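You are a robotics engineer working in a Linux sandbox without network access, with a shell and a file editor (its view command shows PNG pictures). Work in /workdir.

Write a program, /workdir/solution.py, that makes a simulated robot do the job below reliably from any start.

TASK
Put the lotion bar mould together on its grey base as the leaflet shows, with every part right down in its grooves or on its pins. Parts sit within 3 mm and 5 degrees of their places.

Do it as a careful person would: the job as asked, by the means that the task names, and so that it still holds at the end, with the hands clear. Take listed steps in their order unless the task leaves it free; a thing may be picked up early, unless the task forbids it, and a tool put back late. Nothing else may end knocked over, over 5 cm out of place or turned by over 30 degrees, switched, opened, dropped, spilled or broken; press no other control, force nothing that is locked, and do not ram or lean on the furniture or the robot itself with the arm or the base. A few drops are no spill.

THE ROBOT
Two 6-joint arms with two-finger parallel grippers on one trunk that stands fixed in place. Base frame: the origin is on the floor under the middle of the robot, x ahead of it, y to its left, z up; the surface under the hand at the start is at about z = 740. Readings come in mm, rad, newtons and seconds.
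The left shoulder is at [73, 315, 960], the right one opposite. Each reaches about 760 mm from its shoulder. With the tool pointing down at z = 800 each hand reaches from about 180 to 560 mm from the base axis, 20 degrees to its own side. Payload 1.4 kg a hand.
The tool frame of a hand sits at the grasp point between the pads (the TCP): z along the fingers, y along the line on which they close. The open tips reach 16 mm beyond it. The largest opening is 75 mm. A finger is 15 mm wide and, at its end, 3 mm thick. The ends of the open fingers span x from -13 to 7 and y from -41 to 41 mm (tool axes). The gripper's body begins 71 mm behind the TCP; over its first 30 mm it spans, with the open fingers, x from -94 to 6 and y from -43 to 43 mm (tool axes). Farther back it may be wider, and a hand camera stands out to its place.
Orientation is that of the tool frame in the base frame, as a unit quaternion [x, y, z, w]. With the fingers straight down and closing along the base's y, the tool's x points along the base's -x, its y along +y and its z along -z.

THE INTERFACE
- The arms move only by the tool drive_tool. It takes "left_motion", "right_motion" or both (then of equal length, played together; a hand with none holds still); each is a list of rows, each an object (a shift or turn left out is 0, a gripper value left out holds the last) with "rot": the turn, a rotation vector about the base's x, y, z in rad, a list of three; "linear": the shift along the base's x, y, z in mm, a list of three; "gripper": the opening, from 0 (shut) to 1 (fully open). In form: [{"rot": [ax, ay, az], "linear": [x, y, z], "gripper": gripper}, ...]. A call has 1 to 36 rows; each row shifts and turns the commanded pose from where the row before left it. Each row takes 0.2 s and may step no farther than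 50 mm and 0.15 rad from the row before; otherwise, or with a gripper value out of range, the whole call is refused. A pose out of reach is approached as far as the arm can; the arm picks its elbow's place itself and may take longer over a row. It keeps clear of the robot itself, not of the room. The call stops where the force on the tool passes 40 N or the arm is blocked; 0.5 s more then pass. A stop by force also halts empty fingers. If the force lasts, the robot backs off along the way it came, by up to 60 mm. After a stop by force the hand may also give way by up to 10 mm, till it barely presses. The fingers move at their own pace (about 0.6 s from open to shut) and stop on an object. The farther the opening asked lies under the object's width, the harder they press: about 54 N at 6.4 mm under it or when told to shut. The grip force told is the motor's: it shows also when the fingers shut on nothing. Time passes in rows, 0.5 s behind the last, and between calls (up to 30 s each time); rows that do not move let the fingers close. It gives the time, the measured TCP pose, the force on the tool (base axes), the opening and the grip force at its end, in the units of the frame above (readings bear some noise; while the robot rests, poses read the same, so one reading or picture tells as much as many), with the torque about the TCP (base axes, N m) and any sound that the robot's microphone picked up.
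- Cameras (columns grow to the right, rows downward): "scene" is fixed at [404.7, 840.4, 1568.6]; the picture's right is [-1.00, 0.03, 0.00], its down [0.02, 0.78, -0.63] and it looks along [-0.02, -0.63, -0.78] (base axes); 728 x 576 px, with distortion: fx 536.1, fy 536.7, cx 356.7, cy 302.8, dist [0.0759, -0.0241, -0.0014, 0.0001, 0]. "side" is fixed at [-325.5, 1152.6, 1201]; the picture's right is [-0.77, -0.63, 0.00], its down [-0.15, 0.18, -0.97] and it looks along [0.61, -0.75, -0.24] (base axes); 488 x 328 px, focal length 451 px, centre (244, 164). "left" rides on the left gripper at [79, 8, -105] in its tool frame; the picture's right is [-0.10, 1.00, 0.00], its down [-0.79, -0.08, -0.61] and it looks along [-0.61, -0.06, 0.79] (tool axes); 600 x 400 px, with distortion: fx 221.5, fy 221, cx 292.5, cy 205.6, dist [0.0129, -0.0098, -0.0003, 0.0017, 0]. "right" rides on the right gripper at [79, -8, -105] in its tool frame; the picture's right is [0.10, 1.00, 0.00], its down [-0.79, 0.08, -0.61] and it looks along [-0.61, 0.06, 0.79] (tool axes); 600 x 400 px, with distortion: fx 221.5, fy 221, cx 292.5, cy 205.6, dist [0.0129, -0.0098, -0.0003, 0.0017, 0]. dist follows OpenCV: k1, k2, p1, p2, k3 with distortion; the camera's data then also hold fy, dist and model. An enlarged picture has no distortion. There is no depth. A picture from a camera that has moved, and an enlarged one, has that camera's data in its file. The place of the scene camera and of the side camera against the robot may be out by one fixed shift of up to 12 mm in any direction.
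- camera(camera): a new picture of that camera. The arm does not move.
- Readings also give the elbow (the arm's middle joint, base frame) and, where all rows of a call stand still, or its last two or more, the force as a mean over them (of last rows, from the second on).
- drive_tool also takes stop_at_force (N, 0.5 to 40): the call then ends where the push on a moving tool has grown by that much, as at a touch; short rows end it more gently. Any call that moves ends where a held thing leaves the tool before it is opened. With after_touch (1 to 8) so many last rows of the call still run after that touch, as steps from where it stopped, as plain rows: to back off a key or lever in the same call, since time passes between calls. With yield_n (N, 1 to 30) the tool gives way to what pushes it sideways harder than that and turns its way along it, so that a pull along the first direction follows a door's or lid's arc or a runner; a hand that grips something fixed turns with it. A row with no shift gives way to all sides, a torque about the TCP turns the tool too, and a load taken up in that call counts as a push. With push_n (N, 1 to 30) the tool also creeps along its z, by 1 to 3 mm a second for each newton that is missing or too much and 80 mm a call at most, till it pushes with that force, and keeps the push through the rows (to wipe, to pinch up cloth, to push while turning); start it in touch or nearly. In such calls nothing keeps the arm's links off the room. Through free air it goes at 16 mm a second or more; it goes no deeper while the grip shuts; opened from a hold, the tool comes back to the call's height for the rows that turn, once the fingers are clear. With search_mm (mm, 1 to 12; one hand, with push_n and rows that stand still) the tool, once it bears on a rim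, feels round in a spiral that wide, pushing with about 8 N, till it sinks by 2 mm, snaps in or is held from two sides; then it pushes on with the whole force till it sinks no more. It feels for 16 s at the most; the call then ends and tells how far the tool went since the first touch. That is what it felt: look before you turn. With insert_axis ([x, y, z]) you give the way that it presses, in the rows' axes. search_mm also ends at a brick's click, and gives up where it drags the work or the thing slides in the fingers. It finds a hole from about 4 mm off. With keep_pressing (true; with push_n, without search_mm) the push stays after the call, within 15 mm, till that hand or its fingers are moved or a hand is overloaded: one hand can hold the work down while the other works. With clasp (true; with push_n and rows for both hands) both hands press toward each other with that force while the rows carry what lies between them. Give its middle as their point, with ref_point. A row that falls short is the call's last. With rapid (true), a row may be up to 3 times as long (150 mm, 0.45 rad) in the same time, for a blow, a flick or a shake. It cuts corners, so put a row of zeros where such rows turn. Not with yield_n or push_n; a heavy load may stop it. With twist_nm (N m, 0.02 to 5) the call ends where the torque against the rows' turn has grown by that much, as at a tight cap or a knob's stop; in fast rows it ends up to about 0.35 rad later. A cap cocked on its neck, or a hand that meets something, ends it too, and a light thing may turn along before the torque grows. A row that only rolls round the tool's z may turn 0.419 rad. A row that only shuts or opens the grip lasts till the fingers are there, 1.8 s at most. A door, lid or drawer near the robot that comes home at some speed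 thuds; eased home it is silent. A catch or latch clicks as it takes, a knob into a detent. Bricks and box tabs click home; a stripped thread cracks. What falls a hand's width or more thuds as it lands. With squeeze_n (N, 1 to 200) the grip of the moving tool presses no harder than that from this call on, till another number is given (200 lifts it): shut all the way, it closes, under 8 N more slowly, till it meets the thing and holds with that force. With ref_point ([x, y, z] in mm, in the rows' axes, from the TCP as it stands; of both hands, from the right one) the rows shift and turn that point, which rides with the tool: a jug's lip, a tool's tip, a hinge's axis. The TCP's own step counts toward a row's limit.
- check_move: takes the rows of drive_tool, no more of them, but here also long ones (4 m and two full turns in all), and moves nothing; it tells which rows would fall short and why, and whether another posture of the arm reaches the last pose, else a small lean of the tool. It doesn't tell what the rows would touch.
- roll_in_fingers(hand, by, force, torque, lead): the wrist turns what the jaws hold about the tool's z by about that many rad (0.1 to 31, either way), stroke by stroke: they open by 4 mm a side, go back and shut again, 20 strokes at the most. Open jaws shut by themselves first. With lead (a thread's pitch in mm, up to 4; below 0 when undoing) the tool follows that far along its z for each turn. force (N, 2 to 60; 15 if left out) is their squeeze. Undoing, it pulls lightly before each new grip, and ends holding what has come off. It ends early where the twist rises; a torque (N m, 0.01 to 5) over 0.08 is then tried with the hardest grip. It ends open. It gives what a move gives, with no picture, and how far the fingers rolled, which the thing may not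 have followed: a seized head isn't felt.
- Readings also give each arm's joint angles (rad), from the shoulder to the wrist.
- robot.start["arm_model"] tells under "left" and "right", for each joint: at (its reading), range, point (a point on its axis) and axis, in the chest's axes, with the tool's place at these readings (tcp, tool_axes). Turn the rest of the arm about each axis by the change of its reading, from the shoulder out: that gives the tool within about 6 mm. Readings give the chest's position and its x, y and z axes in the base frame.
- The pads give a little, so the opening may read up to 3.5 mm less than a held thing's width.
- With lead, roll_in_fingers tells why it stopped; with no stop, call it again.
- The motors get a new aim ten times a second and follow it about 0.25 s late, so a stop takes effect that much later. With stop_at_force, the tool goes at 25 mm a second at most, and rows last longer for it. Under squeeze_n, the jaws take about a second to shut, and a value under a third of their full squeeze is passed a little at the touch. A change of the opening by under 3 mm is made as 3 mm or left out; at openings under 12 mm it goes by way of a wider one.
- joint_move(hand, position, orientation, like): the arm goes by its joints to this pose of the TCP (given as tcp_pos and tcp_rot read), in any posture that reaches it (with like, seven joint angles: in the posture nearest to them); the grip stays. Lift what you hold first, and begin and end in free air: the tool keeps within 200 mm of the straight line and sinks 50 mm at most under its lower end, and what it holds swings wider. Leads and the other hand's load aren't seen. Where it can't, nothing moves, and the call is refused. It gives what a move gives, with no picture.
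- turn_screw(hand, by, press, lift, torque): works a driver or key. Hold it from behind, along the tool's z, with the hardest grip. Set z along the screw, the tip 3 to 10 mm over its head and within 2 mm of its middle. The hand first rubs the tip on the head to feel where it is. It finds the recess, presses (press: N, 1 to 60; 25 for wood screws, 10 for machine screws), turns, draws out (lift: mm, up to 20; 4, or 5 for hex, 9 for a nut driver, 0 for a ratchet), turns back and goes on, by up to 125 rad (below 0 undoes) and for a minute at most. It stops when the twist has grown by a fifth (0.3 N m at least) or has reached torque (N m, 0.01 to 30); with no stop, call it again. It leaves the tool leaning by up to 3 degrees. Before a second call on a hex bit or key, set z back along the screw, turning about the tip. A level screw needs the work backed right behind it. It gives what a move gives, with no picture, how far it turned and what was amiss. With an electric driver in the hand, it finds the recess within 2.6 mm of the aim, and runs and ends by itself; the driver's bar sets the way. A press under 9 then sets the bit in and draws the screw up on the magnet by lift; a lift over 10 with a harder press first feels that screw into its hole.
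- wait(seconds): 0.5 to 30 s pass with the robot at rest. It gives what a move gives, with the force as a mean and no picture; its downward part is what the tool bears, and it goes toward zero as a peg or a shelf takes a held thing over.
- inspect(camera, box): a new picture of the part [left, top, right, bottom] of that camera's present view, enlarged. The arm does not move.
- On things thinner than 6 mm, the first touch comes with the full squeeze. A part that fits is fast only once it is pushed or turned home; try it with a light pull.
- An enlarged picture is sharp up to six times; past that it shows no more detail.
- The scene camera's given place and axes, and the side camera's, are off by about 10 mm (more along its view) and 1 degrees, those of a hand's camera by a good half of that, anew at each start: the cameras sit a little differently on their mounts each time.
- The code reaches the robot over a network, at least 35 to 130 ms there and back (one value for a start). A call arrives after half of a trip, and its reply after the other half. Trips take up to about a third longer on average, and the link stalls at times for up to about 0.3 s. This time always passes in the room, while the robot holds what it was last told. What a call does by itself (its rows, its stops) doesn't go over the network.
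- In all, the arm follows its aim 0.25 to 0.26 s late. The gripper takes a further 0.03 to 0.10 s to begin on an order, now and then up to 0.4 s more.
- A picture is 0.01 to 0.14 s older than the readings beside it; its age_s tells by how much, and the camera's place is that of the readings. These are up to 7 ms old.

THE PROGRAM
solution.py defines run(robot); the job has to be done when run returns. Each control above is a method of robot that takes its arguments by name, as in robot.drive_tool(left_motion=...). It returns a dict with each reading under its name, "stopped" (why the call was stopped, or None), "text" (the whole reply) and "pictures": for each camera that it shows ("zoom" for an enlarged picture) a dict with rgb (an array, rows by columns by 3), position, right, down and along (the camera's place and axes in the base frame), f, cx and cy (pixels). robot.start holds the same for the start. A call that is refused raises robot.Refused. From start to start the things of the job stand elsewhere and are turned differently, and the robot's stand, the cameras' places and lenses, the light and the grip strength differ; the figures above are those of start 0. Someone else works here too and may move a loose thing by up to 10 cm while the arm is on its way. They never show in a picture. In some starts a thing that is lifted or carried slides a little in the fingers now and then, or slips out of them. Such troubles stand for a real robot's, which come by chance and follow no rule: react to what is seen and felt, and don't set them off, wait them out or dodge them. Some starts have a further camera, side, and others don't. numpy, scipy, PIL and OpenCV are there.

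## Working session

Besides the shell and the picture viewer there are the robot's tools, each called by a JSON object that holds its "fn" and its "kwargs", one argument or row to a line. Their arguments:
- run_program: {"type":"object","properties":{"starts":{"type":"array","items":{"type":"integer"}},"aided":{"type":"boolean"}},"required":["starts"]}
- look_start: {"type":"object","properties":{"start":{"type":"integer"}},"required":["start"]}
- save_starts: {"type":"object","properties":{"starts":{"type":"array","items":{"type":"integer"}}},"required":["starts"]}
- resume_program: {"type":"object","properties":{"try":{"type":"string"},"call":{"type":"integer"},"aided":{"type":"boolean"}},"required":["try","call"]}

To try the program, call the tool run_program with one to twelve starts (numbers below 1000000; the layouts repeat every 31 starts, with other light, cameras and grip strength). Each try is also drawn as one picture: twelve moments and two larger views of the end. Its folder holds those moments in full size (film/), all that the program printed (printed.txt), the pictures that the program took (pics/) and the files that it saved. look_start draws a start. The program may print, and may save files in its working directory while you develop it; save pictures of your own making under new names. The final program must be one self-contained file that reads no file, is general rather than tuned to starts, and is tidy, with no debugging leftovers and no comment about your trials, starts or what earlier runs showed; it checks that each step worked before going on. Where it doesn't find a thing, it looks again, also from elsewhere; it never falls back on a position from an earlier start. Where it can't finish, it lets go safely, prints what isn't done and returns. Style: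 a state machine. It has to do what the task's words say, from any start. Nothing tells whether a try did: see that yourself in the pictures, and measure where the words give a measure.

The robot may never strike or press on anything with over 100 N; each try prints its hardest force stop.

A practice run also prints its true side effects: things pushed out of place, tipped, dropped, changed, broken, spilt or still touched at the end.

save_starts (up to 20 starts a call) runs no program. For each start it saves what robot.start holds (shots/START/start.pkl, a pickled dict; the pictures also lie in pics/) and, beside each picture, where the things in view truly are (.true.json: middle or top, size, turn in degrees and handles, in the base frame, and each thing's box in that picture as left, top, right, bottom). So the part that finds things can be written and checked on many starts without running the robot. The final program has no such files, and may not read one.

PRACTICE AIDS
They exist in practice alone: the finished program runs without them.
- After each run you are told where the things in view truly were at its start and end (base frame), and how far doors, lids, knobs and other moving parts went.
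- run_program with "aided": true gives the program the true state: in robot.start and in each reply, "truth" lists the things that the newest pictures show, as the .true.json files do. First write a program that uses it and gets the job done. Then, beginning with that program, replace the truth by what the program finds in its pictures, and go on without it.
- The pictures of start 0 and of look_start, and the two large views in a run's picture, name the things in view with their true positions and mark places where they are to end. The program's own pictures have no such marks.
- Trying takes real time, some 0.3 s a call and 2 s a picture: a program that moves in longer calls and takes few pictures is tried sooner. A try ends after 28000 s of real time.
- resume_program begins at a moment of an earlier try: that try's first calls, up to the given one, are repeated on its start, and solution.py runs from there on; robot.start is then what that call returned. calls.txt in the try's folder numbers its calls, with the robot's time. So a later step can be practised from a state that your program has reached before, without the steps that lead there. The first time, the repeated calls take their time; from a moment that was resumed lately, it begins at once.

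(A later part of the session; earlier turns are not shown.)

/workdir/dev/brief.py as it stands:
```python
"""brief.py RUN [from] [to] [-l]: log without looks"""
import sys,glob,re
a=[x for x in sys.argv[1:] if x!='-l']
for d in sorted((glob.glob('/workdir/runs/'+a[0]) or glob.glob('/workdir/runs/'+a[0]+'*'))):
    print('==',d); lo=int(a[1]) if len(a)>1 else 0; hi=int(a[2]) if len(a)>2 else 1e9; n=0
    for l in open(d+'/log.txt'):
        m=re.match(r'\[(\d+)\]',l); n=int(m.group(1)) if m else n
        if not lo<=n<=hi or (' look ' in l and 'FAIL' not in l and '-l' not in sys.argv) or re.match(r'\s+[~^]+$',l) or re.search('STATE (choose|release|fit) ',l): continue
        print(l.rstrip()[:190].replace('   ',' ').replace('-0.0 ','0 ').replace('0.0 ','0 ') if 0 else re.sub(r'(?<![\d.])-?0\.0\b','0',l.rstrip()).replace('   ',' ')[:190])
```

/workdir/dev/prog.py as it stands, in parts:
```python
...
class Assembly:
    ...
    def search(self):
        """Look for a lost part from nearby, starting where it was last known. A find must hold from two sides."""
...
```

```bash
cd /workdir && python3 dev/brief.py 027_start21 225 335 | cut -c1-175; python3 dev/brief.py 027_start21 500 600 | cut -c1-175
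```

```text
== /workdir/runs/027_start21
[227] STATE pick t=234 real=433 left wall at (-0.2 147.1 0 | -0.1 0 0) seat (87.0 0 20.0 | 0 0 -90.0) cost 2 approach (-18.9 0 37.3 | 0 -24.0 0) open 30 depth 20
[246] STATE route t=250 real=455
[247] STOPPED stopped in row 7 (left hand): the held thing left the tool; the commanded pose is now the measured one
[247] PRINT Trouble in state fit: the move was stopped: stopped in row 7 (left hand): the held thing left the tool; the commanded pose is now the measured one
[247] STATE recover t=252 real=457
[248] STATE survey t=253 real=458
[257] STATE search t=258 real=468
[260] guess wall near [ -0. 245.] score 14.3 match 0.83 par 30 (-0.4 245.0 0.3 | -0.2 0.1 0) mid [ -0. 245.  21.]
[263] guess wall near [ -0. 245.] score 14.5 match 0.76 par 59 (-0.3 245.2 0.2 | 0.2 0 0) mid [ -0. 245.  21.]
[263] STATE search t=275 real=495
[266] guess wall near [ -7. 149.] score 12.8 match 0.83 par 46 (-14.1 149.7 0.2 | -0.4 0 0.3) mid [-14. 150.  21.]
[269] guess wall near [ -7. 149.] score 12.3 match 0.80 par 65 (-14.1 150.0 42.2 | -0.6 180.0 -0.2) mid [-14. 150.  21.]
[269] STATE pick t=300 real=528 left wall at (-14.1 150.0 42.2 | -0.6 180.0 -0.2) seat (87.0 0 20.0 | 0 0 -90.0) cost 2 approach (18.9 0 4.7 | 0 156.0 0) open 30 depth 20
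[282] STATE route t=320 real=548
[288] move to (1.0 0.2 53.5 | 0 -4.9 0) got (1.9 -2.7 49.8 | 0 -4.5 -0.4) hand (-19.3 0 36.8 | 0 -23.8 0.1) m0.95/206 Fz -1.4 bite 0.8 4.7
[291] move to (1.0 0.2 53.5 | 0 -4.9 0) got (0.8 0 54.4 | -0.1 -4.8 0.2) hand (-19.3 0 36.8 | 0 -23.8 0) m0.95/211 Fz -0.7 bite 1.8 3.6
[294] move to (0.9 0.2 43.5 | 0 -4.9 0) got (1.2 0.6 46.5 | 0.1 -5.0 -0.2) hand (-19.3 0 36.8 | 0 -23.8 0.1) m0.96/199 Fz -0.1 bite 1.8 4.0
[297] move to (-0.5 0.2 41.0 | 0 -4.0 0) got (-0.6 -0.4 41.6 | -0.2 -4.3 -0.1) hand (-19.3 0 36.8 | 0 -23.8 0.1) m0.97/172 Fz 0.2 bite 3.8 2.3
[300] move to (-0.4 0 34.2 | 0 -1.2 0.1) got (-0.6 0.5 35.2 | 0 -1.6 0) hand (-19.3 0 36.8 | -0.1 -23.9 0.1) m0.98/168 Fz -0.4 bite 3.9 2.4
[303] move to (0 0 -3.0 | 0 0 0) got (0.2 0.3 0.8 | 0.3 -0.5 -0.2) hand (-19.3 0 36.8 | -0.1 -23.9 0.1) m0.97/67 Fz 0.5 bite 3.2 3.0
[312] STATE pick t=345 real=596 left wall at (-30.1 203.1 0.1 | 0.1 0.1 -179.6) seat (0 -87.0 20.0 | 0 0 180.0) cost 1 approach (17.2 0 37.8 | 28.2 0 177.8) open 30 depth 20
[328] STATE route t=361 real=615
[334] move to (1.4 0 53.5 | 0 -4.9 -0.2) got (-0.1 1.1 50.7 | 0.2 -4.7 0) hand (-17.2 0.1 37.9 | 0.2 -18.2 0) m0.93/200 Fz -0.9 bite 3.3 2.9
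== /workdir/runs/027_start21
[503] STATE pick t=524 real=879 right teal divider at (-0.3 -243.1 0.2 | -0.2 0.1 -0.1) seat (-27.0 0 20.0 | 0 0 90.0) cost 0 approach (-15.6 0 41.0 | 0 -12.0 0) open 18 depth
[516] STATE route t=538 real=891
[522] move to (0.1 -0.3 53.5 | 0 -4.9 0.1) got (-0.4 1.0 53.5 | -0.1 -4.6 0.6) hand (-16.8 -0.2 40.7 | 0.2 -12.2 0.1) m0.89/111 Fz 0.2 bite 2.5 1.6
[525] move to (0.1 -0.3 53.5 | 0 -4.9 0.1) got (-1.4 -0.3 53.4 | 0 -4.8 0.1) hand (-16.8 -0.2 40.7 | 0.2 -12.2 0.1) m0.80/116 Fz -0.4 bite 3.5 0.6
[528] move to (0.1 -0.4 43.5 | 0 -4.9 0.1) got (-1.0 -0.5 43.9 | -0.3 -5.1 0.1) hand (-16.8 -0.3 40.7 | 0.2 -12.2 0.1) m0.89/113 Fz 1.5 bite 3.5 1.1
[531] move to (-0.2 -0.4 41.0 | 0 -4.0 0) got (-3.1 0.2 42.2 | 0.6 -2.3 0.2) hand (-15.2 0 38.4 | -0.5 -14.2 -0.1) m0.92/99 Fz 0.1 bite 5.6 -0.9
[534] move to (-0.2 -0.4 41.0 | 0 -4.0 -0.1) got (-0.8 0.3 40.0 | 0.2 -3.4 0.1) hand (-15.0 0.1 38.0 | -0.6 -14.5 -0.2) m0.87/99 Fz -1.4 bite 3.5 1.4
[537] move to (0 -0.1 34.2 | 0 -1.2 -0.3) got (1.2 -0.9 38.0 | -0.1 -1.8 -0.4) hand (-15.0 0.1 38.0 | -0.6 -14.5 -0.2) m0.87/116 Fz -0.2 bite 1.5 3.4
[540] move to (0 -0.1 34.2 | 0 -1.2 -0.3) got (4.5 -0.9 37.7 | -0.1 -2.2 -0.1) hand (-15.1 0.1 38.1 | -0.6 -14.4 -0.1) m0.86/123 Fz 1.2 bite -1.9 6.7
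[543] move to (0 -0.1 34.2 | 0 -1.2 -0.3) got (5.6 -1.2 37.3 | -0.2 -2.6 -0.1) hand (-15.2 0.1 38.3 | -0.6 -14.1 -0.1) m0.91/135 Fz 0.5 bite -2.9 7.6
[546] move to (5.6 -1.2 50.6 | -0.2 -2.6 -0.1) got (4.9 -0.5 48.6 | 0 -2.5 -0.1) hand (-15.3 0.1 38.4 | -0.7 -14.1 -0.1) m0.83/146 Fz -0.5 bite -2.6 6.9
[549] move to (0.1 -0.2 53.5 | 0 -4.9 -0.5) got (1.1 0.9 53.7 | 0.3 -5.3 -0.4) hand (-15.4 0.2 38.6 | -0.7 -13.9 -0.1) m0.85/150 Fz -1.1 bite 0.9 2.9
[552] move to (0.1 -0.2 43.5 | 0 -4.9 -0.5) got (0 0.6 42.4 | 0.2 -5.2 -0.5) hand (-15.5 0.1 38.7 | -0.7 -13.8 -0.1) m0.80/146 Fz -1.0 bite 2.4 1.8
[555] move to (0.1 -0.2 41.0 | 0 -4.0 -0.5) got (0.3 -0.2 40.5 | 0.2 -4.4 -0.7) hand (-15.4 0.1 38.6 | -0.7 -13.9 -0.1) m0.87/143 Fz -0.6 bite 2.4 2.2
[558] move to (0.2 -0.2 34.2 | 0 -1.2 -0.5) got (3.1 0.2 38.0 | -0.2 -2.1 -0.6) hand (-15.5 0.1 38.6 | -0.7 -13.8 -0.1) m0.81/150 Fz 3.9 bite -0.5 5.1
[561] move to (0.2 -0.2 34.2 | 0 -1.2 -0.5) got (0.2 1.5 34.9 | -0.1 -1.2 -0.6) hand (-15.4 0.1 38.6 | -0.7 -13.8 -0.1) m0.81/148 Fz 0 bite 2.2 1.5
[564] move to (0 0 -3.0 | 0 0 0) got (-0.2 1.4 4.9 | 0.1 -0.3 -0.5) hand (-15.4 0.1 38.6 | -0.7 -13.8 0) m0.81/124 Fz 4.4 bite 1.2 0.6
[567] move to (0 0 -0.1 | 0 0 0) got (-0.6 1.2 4.7 | -0.2 0 -0.2) hand (-15.4 0.1 38.6 | -0.7 -13.8 0.1) m0.85/106 Fz 1.9 bite 1.3 -0.9
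[570] move to (0 0 -2.3 | 0 0 0) got (-2.1 0 4.5 | -0.3 0.3 0) hand (-15.3 0.1 38.6 | -0.7 -13.8 0.1) m0.94/83 Fz 2.8 bite 3.7 1.2
[573] move to (-2.1 0 47.4 | -0.3 0.3 0) got (-2.2 0.8 44.4 | -0.2 0.4 0) hand (-15.5 0.1 38.8 | -0.7 -13.7 0) m0.89/109 Fz -1.2 bite 4.4 0.2
[576] move to (0 0 53.5 | 0 -4.9 -0.3) got (-0.1 1.6 53.7 | 0.2 -4.5 -0.3) hand (-15.6 0.1 38.8 | -0.7 -13.7 0) m0.87/132 Fz -0.5 bite 2.1 2.1
[579] move to (0 0.1 43.5 | 0 -4.9 -0.3) got (-0.1 -0.1 44.9 | -0.2 -4.8 -0.4) hand (-15.6 0.1 38.8 | -0.7 -13.7 0) m0.83/130 Fz 1.7 bite 2.2 2.0
[582] move to (-0.3 0.1 41.0 | 0 -4.0 -0.3) got (-0.7 0.5 41.5 | 0.2 -4.3 -0.4) hand (-15.6 0.2 38.8 | -0.7 -13.8 0) m0.85/137 Fz -0.7 bite 3.2 1.5
[585] move to (-0.1 0.2 34.2 | 0 -1.2 -0.3) got (2.8 -0.1 38.2 | -0.3 -2.1 0.1) hand (-15.6 0.1 38.8 | -0.7 -13.8 0) m0.81/149 Fz -0.5 bite -0.4 5.0
[588] move to (-0.1 0.2 34.2 | 0 -1.2 -0.3) got (3.8 -0.1 38.4 | -0.3 -2.0 -0.1) hand (-15.6 0.1 38.8 | -0.7 -13.8 -0.1) m0.80/151 Fz -0.1 bite -1.5 6.0
[591] move to (-0.1 0.2 34.2 | 0 -1.2 -0.3) got (-0.9 0.6 34.4 | 0.2 -1.5 -0.2) hand (-15.6 0.1 38.8 | -0.7 -13.8 -0.1) m0.84/145 Fz -0.7 bite 3.6 1.1
[594] move to (0 0 -3.0 | 0 0 0) got (-1.0 -0.3 4.3 | -0.6 0.1 -0.3) hand (-15.5 0.1 38.8 | -0.7 -13.7 0) m0.86/132 Fz 3.5 bite 3.5 1.4
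[597] move to (0 0 -0.7 | 0 0 0) got (-1.2 -0.1 4.3 | -0.3 0 -0.2) hand (-15.5 0.1 38.8 | -0.7 -13.8 0.1) m0.94/105 Fz 1.5 bite 3.6 1.3
[600] move to (0 0 -2.7 | 0 0 0) got (-1.0 0 4.1 | -0.3 0.1 -0.1) hand (-15.5 0.1 38.8 | -0.7 -13.8 0.1) m0.91/90 Fz 2.7 bite 3.3 1.5
```

```bash
cd /workdir && python3 dev/brief.py 027_start25 420 830 | sed -e 's/move to //' -e 's/ hand ([^)]*)//' | cut -c1-130; tail -1 runs/027_start21/log.txt
```

```text
== /workdir/runs/027_start25
[432] STATE route t=432 real=777
[438] (0.9 0.2 53.5 | 0 -4.9 -0.2) got (1.3 3.1 51.8 | -0.1 -4.8 0.4) m0.59/109 Fz -0.4 bite 1.6 3.9
[441] (0.9 0.2 53.5 | 0 -4.9 -0.2) got (-3.2 2.0 48.9 | 0 -3.2 0.2) m0.87/108 Fz -1.1 bite 6.3 -0.4
[444] (0.9 0.3 53.5 | 0 -4.9 -0.2) got (2.4 2.3 53.1 | 0.1 -5.5 -0.1) m0.74/107 Fz -0.7 bite 0.3 5.1
[447] (0.9 0.3 53.5 | 0 -4.9 -0.2) got (-1.2 0.6 52.8 | 0.1 -5.0 -0.4) m0.78/107 Fz -1.0 bite 4.0 1.6
[450] (0.9 0.3 43.5 | 0 -4.9 -0.2) got (-0.5 -0.1 45.7 | 0 -5.1 -0.4) m0.85/96 Fz 0.5 bite 3.7 2.4
[453] (-1.1 0.2 41.0 | 0 -4.0 -0.1) got (-0.9 0 43.2 | 0 -4.4 0) m0.65/92 Fz 0.8 bite 3.7 2.2
[456] (-1.0 0.3 34.2 | 0 -1.2 -0.1) got (-0.6 0.4 36.6 | 0.1 -2.8 -0.4) m0.85/86 Fz -0.7 bite 3.0 2.5
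[459] (-1.0 0.3 34.2 | 0 -1.2 -0.1) got (0.3 0 37.6 | -0.1 -1.8 -0.2) m0.85/91 Fz 0 bite 1.9 3.6
[462] (-1.0 0.3 34.2 | 0 -1.2 -0.1) got (-1.1 0.5 34.9 | 0 -1.7 -0.2) m0.72/86 Fz -0.7 bite 2.9 2.1
[465] (0 0 -3.0 | 0 0 0) got (-0.1 -0.9 6.9 | -0.1 -3.9 -0.1) m0.83/13 Fz 1.6 bite 4.9 0.9
[468] (0 0 1.9 | 0 0 0) got (1.9 -1.2 10.7 | -0.4 0.6 0.1) m0.86/43 Fz 1.3 bite 0.1 1.5
[471] (0 0 3.7 | 0 0 0) got (0.7 -1.4 8.0 | -0.1 0.2 0) m0.90/31 Fz 1.5 bite 1.5 0.7
[474] (0 0 -3.0 | 0 0 0) got (-0.1 -1.4 7.2 | 0.4 -4.0 -0.2) m0.67/22 Fz 3.2 bite 5.1 -1.9
[477] (0 0 2.2 | 0 0 0) got (1.4 -1.3 9.2 | 0.4 3.0 0) m0.84/49 Fz 1.6 bite -0.6 3.2
[480] (0 0 2.2 | 0 0 0) got (0.2 -1.3 5.2 | 0.1 -3.0 -0.1) m0.81/11 Fz 0.5 bite 4.2 -0.7
[483] (0 0 -3.0 | 0 0 0) got (-0.1 -1.3 5.5 | 0.5 2.5 0) m0.78/36 Fz 2.4 bite 1.0 2.1
[486] (0 0 0.5 | 0 0 0) got (-0.5 -1.1 2.5 | -0.2 -1.4 0) m0.58/7 Fz 0.5 bite 4.0 0
[489] (0 0 -3.0 | 0 0 0) got (-0.9 -1.3 6.9 | 0.1 -3.5 0) m0.74/16 Fz 1.1 bite 5.8 -1.3
[492] (-0.9 -1.3 52.1 | 0.1 -3.5 0) got (-0.7 -0.8 48.0 | 0.5 -0.8 0.2) m0.88/107 Fz 0.6 bite 3.3 1.5
[495] (0.4 0 53.5 | 0 -4.9 0.2) got (-0.4 0.5 51.2 | 0 -5.0 0.1) m0.84/100 Fz 1.0 bite 2.7 1.5
[498] (0.3 0 53.5 | 0 -4.9 0.3) got (0.1 -0.2 54.3 | 0 -5.0 0.4) m0.93/105 Fz -2.8 bite 2.3 2.0
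[501] (0.4 0.1 43.5 | 0 -4.9 0.3) got (0.5 -0.7 45.1 | 0.1 -5.0 0.4) m0.94/99 Fz 0.6 bite 2.1 2.6
[504] (-0.3 0.1 41.0 | 0 -4.0 0.3) got (0.3 -0.3 42.1 | 0 -4.9 0.1) m0.72/88 Fz 0.6 bite 2.5 2.5
[507] (-0.1 0.1 34.2 | 0 -1.2 0.3) got (0.6 -1.0 35.0 | 0.2 -1.8 0.2) m0.85/85 Fz 0.3 bite 2.3 2.9
[510] (0 0 -3.0 | 0 0 0) got (0.9 -1.3 9.0 | 0 -0.8 0.2) m0.85/31 Fz 3.3 bite 2.2 2.4
[513] (0 0 4.0 | 0 0 0) got (0.9 -1.2 9.4 | 0.2 -0.3 0.3) m0.85/33 Fz 1.3 bite 1.7 2.1
[516] (0 0 2.4 | 0 0 0) got (0.7 -1.4 9.4 | 0 -0.2 0.1) m0.85/36 Fz 1.7 bite 1.8 1.6
[519] (0.7 -1.4 47.3 | 0 -0.2 0.1) got (-1.8 -0.7 41.6 | 0.5 1.0 0.3) m0.86/99 Fz -0.3 bite 4.3 0.1
[522] (0.2 -0.2 53.5 | 0 -4.9 0.3) got (1.3 1.2 52.7 | 0.2 -5.3 0.4) m0.91/102 Fz -0.8 bite 0.9 2.9
[525] (0.2 -0.2 53.5 | 0 -4.9 0.3) got (-0.7 0.1 52.7 | 0.2 -5.2 0.2) m0.95/102 Fz -0.4 bite 2.9 1.0
[528] (0.2 -0.1 43.5 | 0 -4.9 0.3) got (0.6 -1.3 45.5 | -0.1 -5.2 0.2) m0.89/98 Fz 1.1 bite 2.0 2.5
[531] (-0.2 0 41.0 | 0 -4.0 0.3) got (0.5 -2.8 44.0 | 0 -4.6 0.1) m0.82/100 Fz 0.3 bite 2.2 2.6
[534] (-0.3 0 41.0 | 0 -4.0 0.3) got (0.5 -2.0 44.1 | 0 -4.5 0.4) m0.85/98 Fz 1.3 bite 2.1 2.7
[537] (-0.3 0 41.0 | 0 -4.0 0.3) got (2.5 -2.6 43.4 | -0.3 -4.8 0.3) m0.85/99 Fz 1.2 bite 0.2 4.7
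[540] (-0.4 0 41.0 | 0 -4.0 0.3) got (1.5 -2.1 43.7 | -0.2 -4.5 0.3) m0.87/98 Fz -0.1 bite 1.2 3.8
[543] (1.5 -2.1 53.4 | -0.2 -4.5 0.3) got (2.4 -2.2 51.6 | -0.1 -4.7 0.4) m0.94/106 Fz -1.6 bite 0 4.8
[546] (0.3 0.2 53.5 | 0 -4.9 0.2) got (1.6 0 52.9 | 0.1 -4.9 0.4) m0.92/104 Fz -0.1 bite 0.8 3.9
[549] (0.3 0.2 43.5 | 0 -4.9 0.2) got (-1.1 0.2 42.9 | 0 -4.9 0.2) m0.85/89 Fz -0.4 bite 3.8 1.3
[552] (-0.5 0.3 41.0 | 0 -4.0 0.1) got (-1.9 -0.8 41.5 | -0.1 -4.3 0.1) m0.87/92 Fz -0.5 bite 4.7 0.5
[555] (-0.5 0.2 41.0 | 0 -4.0 0.2) got (-1.1 0 41.4 | -0.1 -4.2 0.1) m0.85/89 Fz -0.6 bite 3.9 1.3
[558] (-0.2 0.1 34.2 | 0 -1.2 0.2) got (-1.0 -0.3 36.6 | 0 -1.5 0.1) m0.87/85 Fz -1.1 bite 3.7 1.4
[561] (0 0 -3.0 | 0 0 0) got (-0.7 -0.9 7.5 | -0.2 -0.5 0.1) m0.71/24 Fz 3.2 bite 3.4 1.0
[564] (0 0 2.5 | 0 0 0) got (-3.1 -0.3 3.6 | 0.1 5.1 0.1) m0.77/22 Fz 1.3 bite 2.5 1.7
[567] (0 0 -3.0 | 0 0 0) got (3.4 -0.6 7.5 | -0.2 -8.0 -0.2) m0.65/3 Fz 2.8 bite 4.0 0.7
[570] (0 0 2.5 | 0 0 0) got (-1.3 -1.4 7.6 | -0.2 5.4 -0.1) m0.84/52 Fz -0.2 bite 0.8 3.0
[573] (0 0 0.6 | 0 0 0) got (-1.5 -0.1 1.6 | 0.3 -0.6 -0.2) m0.77/10 Fz 1.1 bite 4.4 -0.3
[576] (-1.5 -0.1 47.9 | 0.3 -0.6 -0.2) got (1.3 -2.0 52.3 | -0.2 -1.3 -0.3) m0.93/108 Fz 0.2 bite 1.2 3.3
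[576] PRINT Trouble in state fit: the teal divider does not go in
[576] STATE recover t=606 real=1198
[577] STATE survey t=608 real=1200
[586] STATE route t=615 real=1215
[592] (0.3 0 53.5 | 0 -4.9 -0.1) got (1.6 2.1 52.6 | -0.1 -4.4 0.1) m0.79/106 Fz -0.6 bite 0.7 3.1
[595] (0.3 0 53.5 | 0 -4.9 -0.1) got (0.2 0 53.0 | 0.1 -5.0 -0.1) m0.87/104 Fz 0.4 bite 2.0 1.7
[598] (0.2 0.1 43.5 | 0 -4.9 -0.1) got (0.8 -1.4 44.6 | -0.1 -5.0 -0.1) m0.65/96 Fz -0.1 bite 1.1 2.6
[601] (0 0.1 41.0 | 0 -4.0 -0.1) got (0.7 -1.2 40.7 | 0.1 -4.4 -0.1) m0.60/92 Fz -1.5 bite 1.2 2.8
[604] (-0.2 0.1 41.0 | 0 -4.0 -0.1) got (-0.1 0.1 39.1 | 0.2 -3.9 -0.2) m0.85/89 Fz -0.3 bite 2.6 2.1
[607] (-0.1 0.1 34.2 | 0 -1.2 0) got (-0.1 -0.6 33.3 | 0 -1.2 -0.1) m0.85/84 Fz 0.1 bite 2.3 2.1
[610] (0 0 -3.0 | 0 0 0) got (-0.3 -1.2 5.1 | 0 -2.9 -0.1) m0.73/11 Fz 1.7 bite 4.3 0
[613] (0 0 0.1 | 0 0 0) got (-0.1 -1.4 7.4 | 0 1.3 0.1) m0.72/36 Fz 1.1 bite 1.4 2.0
[616] (0 0 0.4 | 0 0 0) got (-1.1 -1.3 8.3 | 0.1 -4.3 0) m0.69/20 Fz 2.0 bite 6.0 -2.1
[619] (-1.1 -1.3 53.1 | 0.1 -4.3 0) got (0.6 -0.6 46.4 | 0.5 -0.5 0) m0.72/102 Fz -0.7 bite 1.7 2.5
[622] (0 -0.4 53.5 | 0 -4.9 0.1) got (2.8 2.9 50.5 | 0.1 -4.3 0.4) m0.79/104 Fz -1.1 bite -0.8 4.6
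[625] (0 -0.4 53.5 | 0 -4.9 0.1) got (0.3 -1.8 52.4 | -0.1 -4.3 0.1) m0.87/107 Fz 0.4 bite 1.7 2.1
[628] (0 -0.4 53.5 | 0 -4.9 0.2) got (-0.7 -0.8 53.5 | 0.1 -4.7 0.1) m0.79/107 Fz -0.3 bite 2.7 1.1
[631] (0 -0.4 43.5 | 0 -4.9 0.2) got (1.1 0 41.4 | 0.1 -4.2 0.1) m0.69/91 Fz 1.2 bite 1.4 3.1
[634] (-0.1 -0.3 41.0 | 0 -4.0 0.1) got (0.3 0.4 39.5 | 0 -4.3 0.2) m0.60/88 Fz -0.1 bite 2.4 2.4
[637] (0 -0.2 34.2 | 0 -1.2 0.1) got (-0.6 -1.1 36.0 | 0.3 -1.7 0.2) m0.60/91 Fz -0.1 bite 2.9 1.6
[640] (0 0 -3.0 | 0 0 0) got (-0.9 -1.3 1.7 | 0.1 -1.0 0.1) m0.74/7 Fz 0.3 bite 3.7 0.8
[643] (0 0 -3.3 | 0 0 0) got (-1.1 -1.3 4.8 | -0.2 -2.5 0.1) m0.90/13 Fz -0.1 bite 5.1 -0.5
[646] (0 0 -2.2 | 0 0 0) got (-4.6 -1.2 2.5 | 0 9.8 0.2) m0.81/32 Fz 2.2 bite 1.4 2.6
[649] (0 0 -3.0 | 0 0 0) got (0.5 -1.0 3.3 | -0.3 0.6 -0.2) m0.91/2 Fz 4.0 bite 1.5 1.3
[652] (0 0 -1.7 | 0 0 0) got (-20.6 -1.2 -17.0 | 0 30.9 -0.1) m0.73/4 Fz 1.7 bite 2.6 -11.0
[656] (0 0 -3.0 | 0 0 0) got (7.4 -15.4 26.9 | -1.6 -1.0 -1.5) m0.51/8 Fz 8.8 bite -4.6 7.1
[659] (0 0 21.9 | 0 0 0) got (0.7 -1.2 20.2 | 0 0 -0.2) m0.00/0 Fz 1.5 bite 1.7 0.9
[662] (0 0 -3.0 | 0 0 0) got (2.9 -2.3 21.7 | -0.6 -0.6 -0.3) m0.00/0 Fz 11.8 bite 0.6 3.1
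[665] (0 0 16.7 | 0 0 0) got (1.6 -1.3 21.1 | 0 -0.3 0.1) m0.00/0 Fz 2.4 bite 1.2 2.2
[668] (1.6 -1.3 47.4 | 0 -0.3 0.1) got (9.3 0.1 77.3 | -0.3 -35.1 0) m0.77/103 Fz -2.1 bite -15.1 -4.5
[671] (0.1 -0.5 53.5 | 0 -4.9 0) got (0.3 -1.0 54.3 | 0 -5.0 -0.3) m0.93/107 Fz -1.1 bite 1.8 1.4
[674] (0.2 -0.6 43.5 | 0 -4.9 0) got (0.7 -1.2 43.7 | -0.2 -4.9 0.1) m0.77/99 Fz -0.1 bite 2.1 2.6
[677] (0 -0.6 41.0 | 0 -4.0 0.1) got (-1.0 -1.5 39.7 | 0.1 -4.0 -0.1) m0.77/92 Fz -0.4 bite 4.0 1.6
[680] (-0.6 -0.6 41.0 | 0 -4.0 0.1) got (-1.7 -0.6 39.4 | 0.2 -3.8 0.1) m0.77/92 Fz -0.5 bite 4.8 1.2
[683] (-0.7 -0.6 34.2 | 0 -1.2 0.1) got (-1.0 -0.5 34.8 | 0 -1.1 0.2) m0.77/92 Fz -0.2 bite 3.8 2.0
[686] (0 0 -3.0 | 0 0 0) got (15.7 -4.2 26.8 | -1.1 -4.4 1.5) m0.77/84 Fz 5.6 bite -11.5 13.6
[689] (0 0 21.8 | 0 0 0) got (5.5 -2.0 29.6 | -0.9 -1.0 0.4) m0.86/88 Fz 1.6 bite -2.5 5.5
[692] (0 0 22.6 | 0 0 0) got (5.0 -4.2 29.1 | -1.0 -1.0 0.3) m0.85/83 Fz 0.6 bite -2.0 5.8
[695] (0 0 20.1 | 0 0 0) got (-1.6 0 20.6 | 0.1 0.2 0) m0.77/58 Fz -0.1 bite 3.8 0.4
[698] (0 0 -3.0 | 0 0 0) got (-21.1 0 -18.5 | 0.2 30.5 0.2) m0.84/7 Fz 2.7 bite 1.7 -8.7
[702] (0 0 -23.5 | 0 0 0) got (10.0 -19.7 20.9 | -3.1 -2.0 -1.4) m0.00/0 Fz 14.9 bite -7.2 11.7
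[705] (0 0 13.9 | 0 0 0) got (1.8 -1.2 13.5 | 0 -0.1 0) m0.00/0 Fz 0.6 bite 0.5 4.2
[708] (0 0 -3.0 | 0 0 0) got (4.3 -1.1 14.6 | -0.1 -1.2 0.3) m0.00/0 Fz 7.1 bite -0.9 6.2
[711] (0 0 9.6 | 0 0 0) got (2.8 -1.4 14.1 | -0.7 -0.6 0.2) m0.00/0 Fz 1.5 bite 0.2 4.9
[714] (2.8 -1.4 47.9 | -0.7 -0.6 0.2) got (10.6 0.6 71.0 | -1.0 -29.5 0.4) m0.89/115 Fz -2.9 bite -13.2 3.3
[717] (0.3 -0.7 53.5 | 0 -4.9 0) got (2.2 0.2 55.2 | -0.2 -7.8 -0.2) m0.94/108 Fz -0.7 bite -0.4 4.6
[720] (0.3 -0.7 53.5 | 0 -4.9 0) got (2.0 -1.5 55.7 | 0.3 -7.8 -0.3) m0.87/112 Fz -1.1 bite -0.2 4.3
[723] (0.3 -0.7 53.5 | 0 -4.9 0.1) got (-0.2 0.1 53.9 | 0.2 -5.1 0.2) m0.87/104 Fz -1.8 bite 2.5 2.6
[726] (0.3 -0.7 43.5 | 0 -4.9 0.1) got (0.5 -0.7 47.7 | 0.1 -5.3 0.2) m0.93/103 Fz 0.9 bite 2.0 3.2
[729] (0.3 -0.7 43.5 | 0 -4.9 0.1) got (0.6 -0.2 42.1 | 0.1 -1.4 0.2) m0.90/97 Fz -1.3 bite 1.8 3.6
[732] (0.6 -0.2 49.0 | 0.1 -1.4 0.2) got (1.1 -1.1 51.6 | 0.4 -4.1 0.2) m0.67/115 Fz -1.7 bite 1.1 3.9
[732] PRINT Trouble in state fit: the teal divider does not go in
[732] STATE recover t=827 real=1910
[733] STATE survey t=828 real=1911
[742] STATE route t=835 real=1923
[748] (0.2 -0.6 53.5 | 0 -4.9 0.1) got (2.9 -0.8 52.3 | -0.1 -5.6 0.5) m0.93/104 Fz -0.3 bite -0.9 5.2
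[751] (0.1 -0.7 53.5 | 0 -4.9 0.1) got (0.2 -0.3 52.2 | 0.2 -5.2 -0.1) m0.81/103 Fz -0.8 bite 1.8 2.7
[754] (0.1 -0.7 43.5 | 0 -4.9 0.1) got (-0.7 -1.1 44.4 | 0.2 -4.7 -0.3) m0.72/93 Fz -0.7 bite 3.1 1.9
[757] (-0.8 -0.6 41.0 | 0 -4.0 0) got (-0.3 -0.3 39.7 | 0 -2.3 0.2) m0.83/95 Fz 0.1 bite 2.8 2.7
[760] (-0.8 -0.7 34.2 | 0 -1.2 0) got (0.9 -0.3 36.2 | -0.4 -1.4 0.2) m0.85/91 Fz -1.8 bite 1.6 4.0
[763] (0 0 -3.0 | 0 0 0) got (0.9 -0.9 1.5 | -0.2 -1.4 0.1) m0.87/8 Fz 1.1 bite 2.3 3.1
[766] (0 0 -3.5 | 0 0 0) got (0.3 -1.1 3.4 | -0.3 -2.1 0.2) m0.80/16 Fz 0.7 bite 3.6 1.6
[769] (0 0 -3.6 | 0 0 0) got (1.7 -0.9 6.5 | 0.2 0.5 0.3) m0.72/34 Fz 0.9 bite 0.6 3.8
[772] (1.7 -0.9 47.7 | 0.2 0.5 0.3) got (0.3 0 42.8 | 0.5 2.3 0.3) m0.87/106 Fz 0.1 bite 2.3 2.6
[775] (0.4 -0.1 53.5 | 0 -4.9 0.2) got (1.4 1.8 51.6 | 0.1 -4.7 0.5) m0.69/105 Fz -0.2 bite 1.0 3.5
[778] (0.4 0.1 53.5 | 0 -4.9 0.2) got (1.0 0.7 51.6 | 0.1 -4.7 0.2) m0.64/102 Fz -0.1 bite 1.4 3.1
[781] (0.4 0.1 53.5 | 0 -4.9 0.3) got (0.7 1.7 53.4 | 0.1 -5.6 0.1) m0.83/102 Fz 0.4 bite 1.6 2.7
[784] (0.4 0.2 43.5 | 0 -4.9 0.3) got (0 -1.1 47.9 | -0.3 -5.1 0) m0.87/106 Fz 0.9 bite 2.5 2.2
[787] (0.4 0.2 43.5 | 0 -4.9 0.3) got (0.5 -1.4 47.9 | -0.1 -5.4 0) m0.64/104 Fz -1.2 bite 2.0 2.7
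[790] (0.5 -1.4 54.7 | -0.1 -5.4 0) got (0.2 -0.8 52.9 | 0.1 -5.2 0) m0.75/105 Fz -1.7 bite 2.1 2.4
[793] (0.4 0 53.5 | 0 -4.9 0.5) got (-1.6 1.4 51.2 | 0.1 -4.7 0.5) m0.73/102 Fz -0.5 bite 4.1 0.6
[796] (0.4 0.1 53.5 | 0 -4.9 0.5) got (0.2 0.3 55.8 | 0.1 -5.0 0.5) m0.94/104 Fz -1.3 bite 2.2 2.3
[799] (0.4 0.1 53.5 | 0 -4.9 0.6) got (0.6 -0.3 52.0 | -0.2 -5.0 0.7) m0.91/105 Fz -0.3 bite 1.8 2.7
[802] (0.5 0.1 43.5 | 0 -4.9 0.6) got (0 0.5 43.1 | -0.4 -1.7 0.6) m0.92/95 Fz 0.1 bite 2.7 2.4
[805] (0.5 0.1 43.5 | 0 -4.9 0.6) got (1.1 0.8 44.9 | 0.1 -5.5 0.6) m0.77/91 Fz 0.8 bite 1.6 3.1
[808] (-0.3 0.4 41.0 | 0 -4.0 0.3) got (0.3 0.4 44.0 | -0.1 -4.3 0.3) m0.77/92 Fz 2.2 bite 2.3 2.5
[811] (-0.1 0.5 34.2 | 0 -1.2 0.3) got (0 -0.5 37.3 | 0.3 -2.2 0.2) m0.77/89 Fz -0.6 bite 2.4 2.4
[814] (-0.1 0.5 34.2 | 0 -1.2 0.3) got (0.4 -0.1 37.5 | -0.1 -2.6 0.3) m0.72/91 Fz -1.7 bite 2.0 2.7
[817] (-0.1 0.5 34.2 | 0 -1.2 0.3) got (1.2 0.6 33.2 | 0 -1.6 0.3) m0.85/87 Fz -1.8 bite 1.6 3.5
[820] (0 0 -3.0 | 0 0 0) got (0.2 -0.7 0.5 | -0.2 -0.4 0.2) m0.69/4 Fz 2.1 bite 2.4 2.5
[829] STATE pick t=934 real=2126 right teal divider at (-0.2 -243.3 0.1 | -0.1 0.1 -0.1) seat (-27.0 0 20.0 | 0 0 90.0) cost 2 app
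[832] seated c0.1 c-0.1 c0.0 c0.0 w0.1 w0.1 w0.1 w-0.0 t0.2 p0.2 t0.0 p0.1 l-0.0 l0.2
```

```bash
cd /workdir && cat dev/looks.py; python3 dev/looks.py 027_start25 465 510 820
```

```text
"""looks.py RUN n1 n2 ... -> pics/m0.png (overlays)"""
import sys,glob; sys.path.insert(0,'/workdir/dev')
from dbg import *
d=sorted((glob.glob('/workdir/runs/'+sys.argv[1]) or glob.glob('/workdir/runs/'+sys.argv[1]+'*')))[0]; ims=[]
for n in sys.argv[2:]:
    im=np.array(Image.open('%s/look/%04d.jpg'%(d,int(n)))); cv2.putText(im,n,(5,20),0,.7,(255,0,255),2); ims.append(im)
sheet(ims,1 if max(i.shape[1] for i in ims)>700 else 2)
```

View /workdir/pics/m0.png

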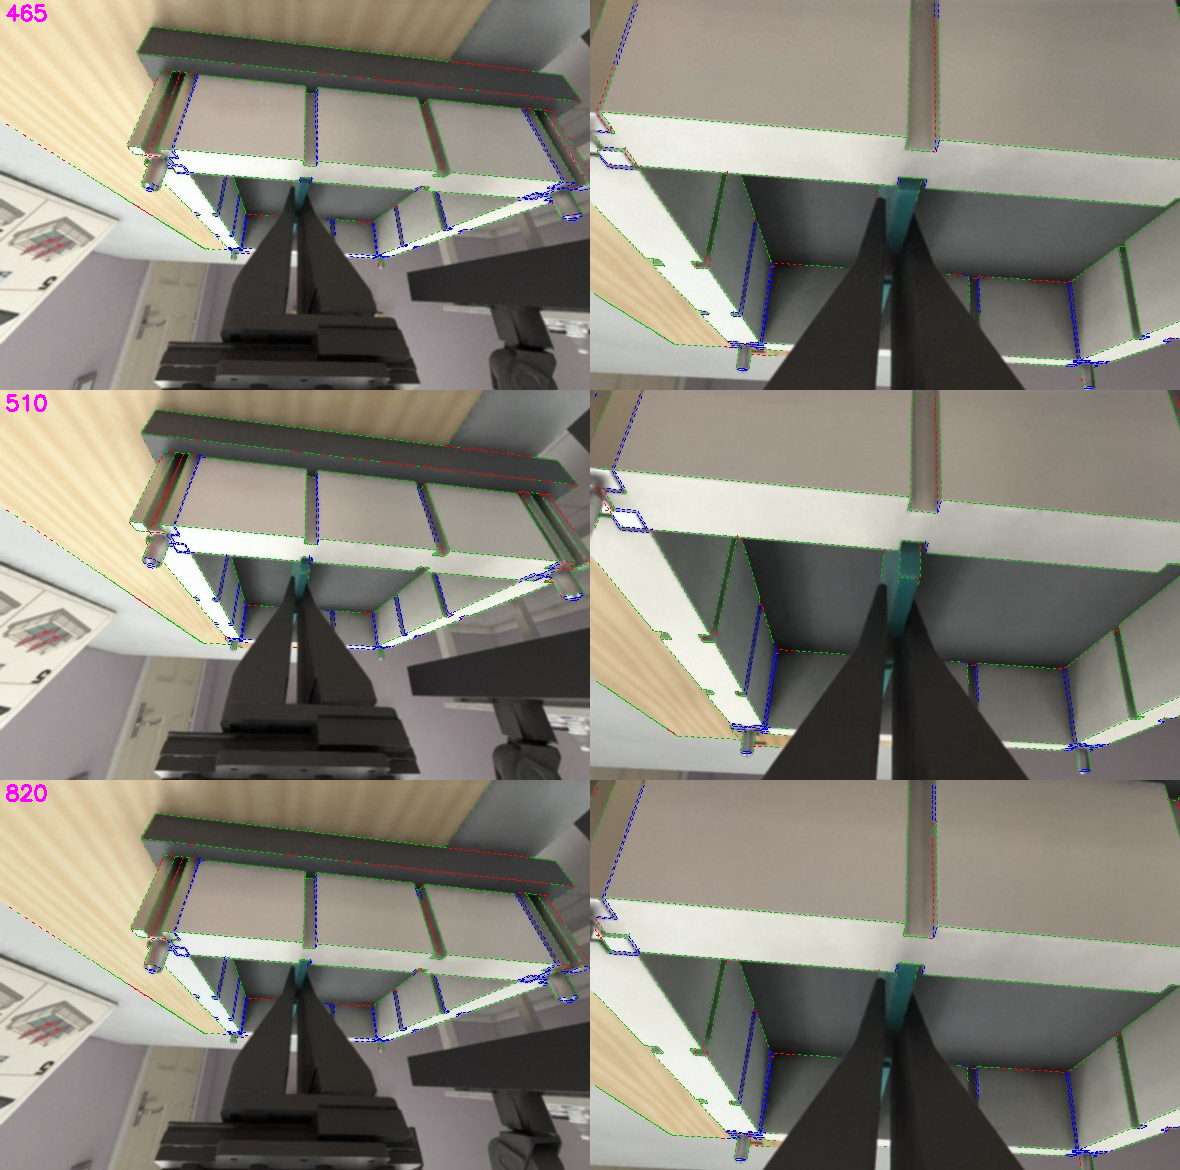

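```bash
cd /workdir && python3 dev/brief.py 027_start25 410 515 | sed -e 's/move to ([^)]*) //' | cut -c1-190 | grep -v "^\[4[345]" | head -24; grep -h "STATE pick" runs/027*/log.txt | grep teal | sed -e 's/.*approach//' | sort | uniq -c;  python3 - <<'E'
import glob,re,collections
import numpy as np
# shown counts at the bottom per kind
out=collections.defaultdict(list)
for f in glob.glob('/workdir/runs/02[3457]*/log.txt'):
    name=None
    for l in open(f):
        m=re.search(r'STATE pick .*?(left|right) (\w+)',l)
        if m: name=m.group(2)
        m=re.search(r'got \((\S+) (\S+) (\S+) \|.*hand \((\S+) .* m(\S+)/(\d+)',l)
        if m and float(m.group(3))<12: out[name,round(float(m.group(4))/20)*20].append((int(m.group(6)),float(m.group(5))))
for k,v in sorted(out.items()):
    v=np.array(v); print(k,len(v),np.percentile(v[:,0],[5,25,50,75]).round(),np.percentile(v[:,1],[5,25,50]).round(2))
E
```

```text
== /workdir/runs/027_start25
[418] STATE pick t=413 real=756 right teal divider at (0.1 -147.3 0.2 | 0 0.1 -0.1) seat (27.0 0 20.0 | 0 0 90.0) cost 7 approach (-46.2 0 39.9 | 0 -29.0 0) open 18 depth 17
[462] got (-1.1 0.5 34.9 | 0 -1.7 -0.2) hand (-46.5 0.3 38.8 | -0.1 -27.1 0.1) m0.72/86 Fz -0.7 bite 2.9 2.1
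[465] got (-0.1 -0.9 6.9 | -0.1 -3.9 -0.1) hand (-43.7 0.2 38.4 | -0.1 -24.2 0.1) m0.83/13 Fz 1.6 bite 4.9 0.9
[468] got (1.9 -1.2 10.7 | -0.4 0.6 0.1) hand (-45.3 0.3 37.3 | 0 -25.8 0) m0.86/43 Fz 1.3 bite 0.1 1.5
[471] got (0.7 -1.4 8.0 | -0.1 0.2 0) hand (-44.9 0.3 37.6 | -0.1 -26.6 -0.1) m0.90/31 Fz 1.5 bite 1.5 0.7
[474] got (-0.1 -1.4 7.2 | 0.4 -4.0 -0.2) hand (-42.1 0.2 39.3 | 0.1 -23.4 0.1) m0.67/22 Fz 3.2 bite 5.1 -1.9
[477] got (1.4 -1.3 9.2 | 0.4 3.0 0) hand (-45.8 0.4 38.7 | -0.3 -27.2 0.1) m0.84/49 Fz 1.6 bite -0.6 3.2
[480] got (0.2 -1.3 5.2 | 0.1 -3.0 -0.1) hand (-43.3 0.3 40.1 | -0.2 -24.5 0.2) m0.81/11 Fz 0.5 bite 4.2 -0.7
[483] got (-0.1 -1.3 5.5 | 0.5 2.5 0) hand (-45.4 0.3 39.2 | -0.3 -28.3 0) m0.78/36 Fz 2.4 bite 1.0 2.1
[486] got (-0.5 -1.1 2.5 | -0.2 -1.4 0) hand (-44.4 0.3 39.7 | -0.2 -27.0 0.1) m0.58/7 Fz 0.5 bite 4.0 0
[489] got (-0.9 -1.3 6.9 | 0.1 -3.5 0) hand (-42.0 0.3 38.4 | -0.1 -24.1 0.1) m0.74/16 Fz 1.1 bite 5.8 -1.3
[492] got (-0.7 -0.8 48.0 | 0.5 -0.8 0.2) hand (-44.0 0.5 37.3 | -0.1 -26.8 0) m0.88/107 Fz 0.6 bite 3.3 1.5
[495] got (-0.4 0.5 51.2 | 0 -5.0 0.1) hand (-43.9 0.6 37.2 | -0.1 -26.8 0) m0.84/100 Fz 1.0 bite 2.7 1.5
[498] got (0.1 -0.2 54.3 | 0 -5.0 0.4) hand (-43.9 0.6 37.2 | -0.2 -26.7 0) m0.93/105 Fz -2.8 bite 2.3 2.0
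[501] got (0.5 -0.7 45.1 | 0.1 -5.0 0.4) hand (-43.8 0.6 37.2 | -0.2 -26.7 0) m0.94/99 Fz 0.6 bite 2.1 2.6
[504] got (0.3 -0.3 42.1 | 0 -4.9 0.1) hand (-44.7 0.5 37.1 | -0.2 -25.7 0.2) m0.72/88 Fz 0.6 bite 2.5 2.5
[507] got (0.6 -1.0 35.0 | 0.2 -1.8 0.2) hand (-44.7 0.5 36.8 | -0.2 -25.4 0.2) m0.85/85 Fz 0.3 bite 2.3 2.9
[510] got (0.9 -1.3 9.0 | 0 -0.8 0.2) hand (-44.6 0.5 36.9 | -0.2 -25.4 0.2) m0.85/31 Fz 3.3 bite 2.2 2.4
[513] got (0.9 -1.2 9.4 | 0.2 -0.3 0.3) hand (-44.5 0.5 36.9 | -0.2 -25.5 0.2) m0.85/33 Fz 1.3 bite 1.7 2.1
      8  (-15.6 0.0 41.0 | 0.0 -12.0 0.0) open 18 depth 17
      8  (-17.2 0.0 40.8 | 0.0 -18.0 0.0) open 18 depth 17
      2  (-18.9 0.0 40.3 | 0.0 -24.0 0.0) open 18 depth 17
      1  (-20.2 0.0 39.9 | 0.0 -29.0 0.0) open 18 depth 17
      1  (-46.2 0.0 39.9 | 0.0 -29.0 0.0) open 18 depth 17
('corner', -20) 2 [131. 132. 134. 136.] [0.8 0.8 0.8]
('corner', 0) 256 [139. 157. 181. 221.] [0.63 0.71 0.75]
('lock', -80) 26 [ 92. 100. 110. 112.] [0.76 0.83 0.87]
('lock', -60) 4 [139. 139. 140. 143.] [0.77 0.79 0.8 ]
('lock', -40) 25 [163. 168. 176. 180.] [0.59 0.66 0.71]
('lock', -20) 175 [148. 173. 192. 222.] [0.81 0.88 0.91]
('pink', -20) 11 [44. 50. 56. 57.] [0.79 0.81 0.82]
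('pink', 0) 472 [ 56.  99. 112. 130.] [0.91 0.96 0.97]
('teal', -60) 2 [4. 5. 6. 6.] [0.74 0.76 0.78]
('teal', -40) 30 [ 3.  9. 18. 33.] [0.66 0.72 0.79]
('teal', -20) 71 [ 50.  72.  91. 100.] [0.69 0.73 0.79]
('teal', 0) 3 [157. 159. 162. 168.] [0.86 0.87 0.88]
('wall', -60) 14 [38. 41. 46. 52.] [0.74 0.89 0.92]
('wall', -40) 9 [36. 37. 48. 59.] [0.78 0.88 0.93]
('wall', -20) 142 [ 66.  97. 129. 162.] [0.8  0.88 0.92]
```

```bash
cd /workdir && cat dev/crop.py; python3 dev/crop.py 027_start25 465:230,100,180,180 510:230,100,180,180 561:230,100,180,180 820:230,100,180,180
```

```text
"""crop.py RUN n[:x,y,w,h] ... -> pics/m0.png (raw pictures)"""
from replay import *
run=sorted(glob.glob('/workdir/runs/'+sys.argv[1]))[0]; ims=[]
for a in sys.argv[2:]:
    n,*r=a.split(':'); im=pic(run,int(n))['rgb']
    if r: x,y,w,h=map(int,r[0].split(',')); im=cv2.resize(im[y:y+h,x:x+w],None,fx=600/w,fy=600/w,interpolation=cv2.INTER_CUBIC)
    im=np.ascontiguousarray(im); cv2.putText(im,n,(5,20),0,.7,(255,0,255),2); ims.append(im)
sheet(ims,2)
```

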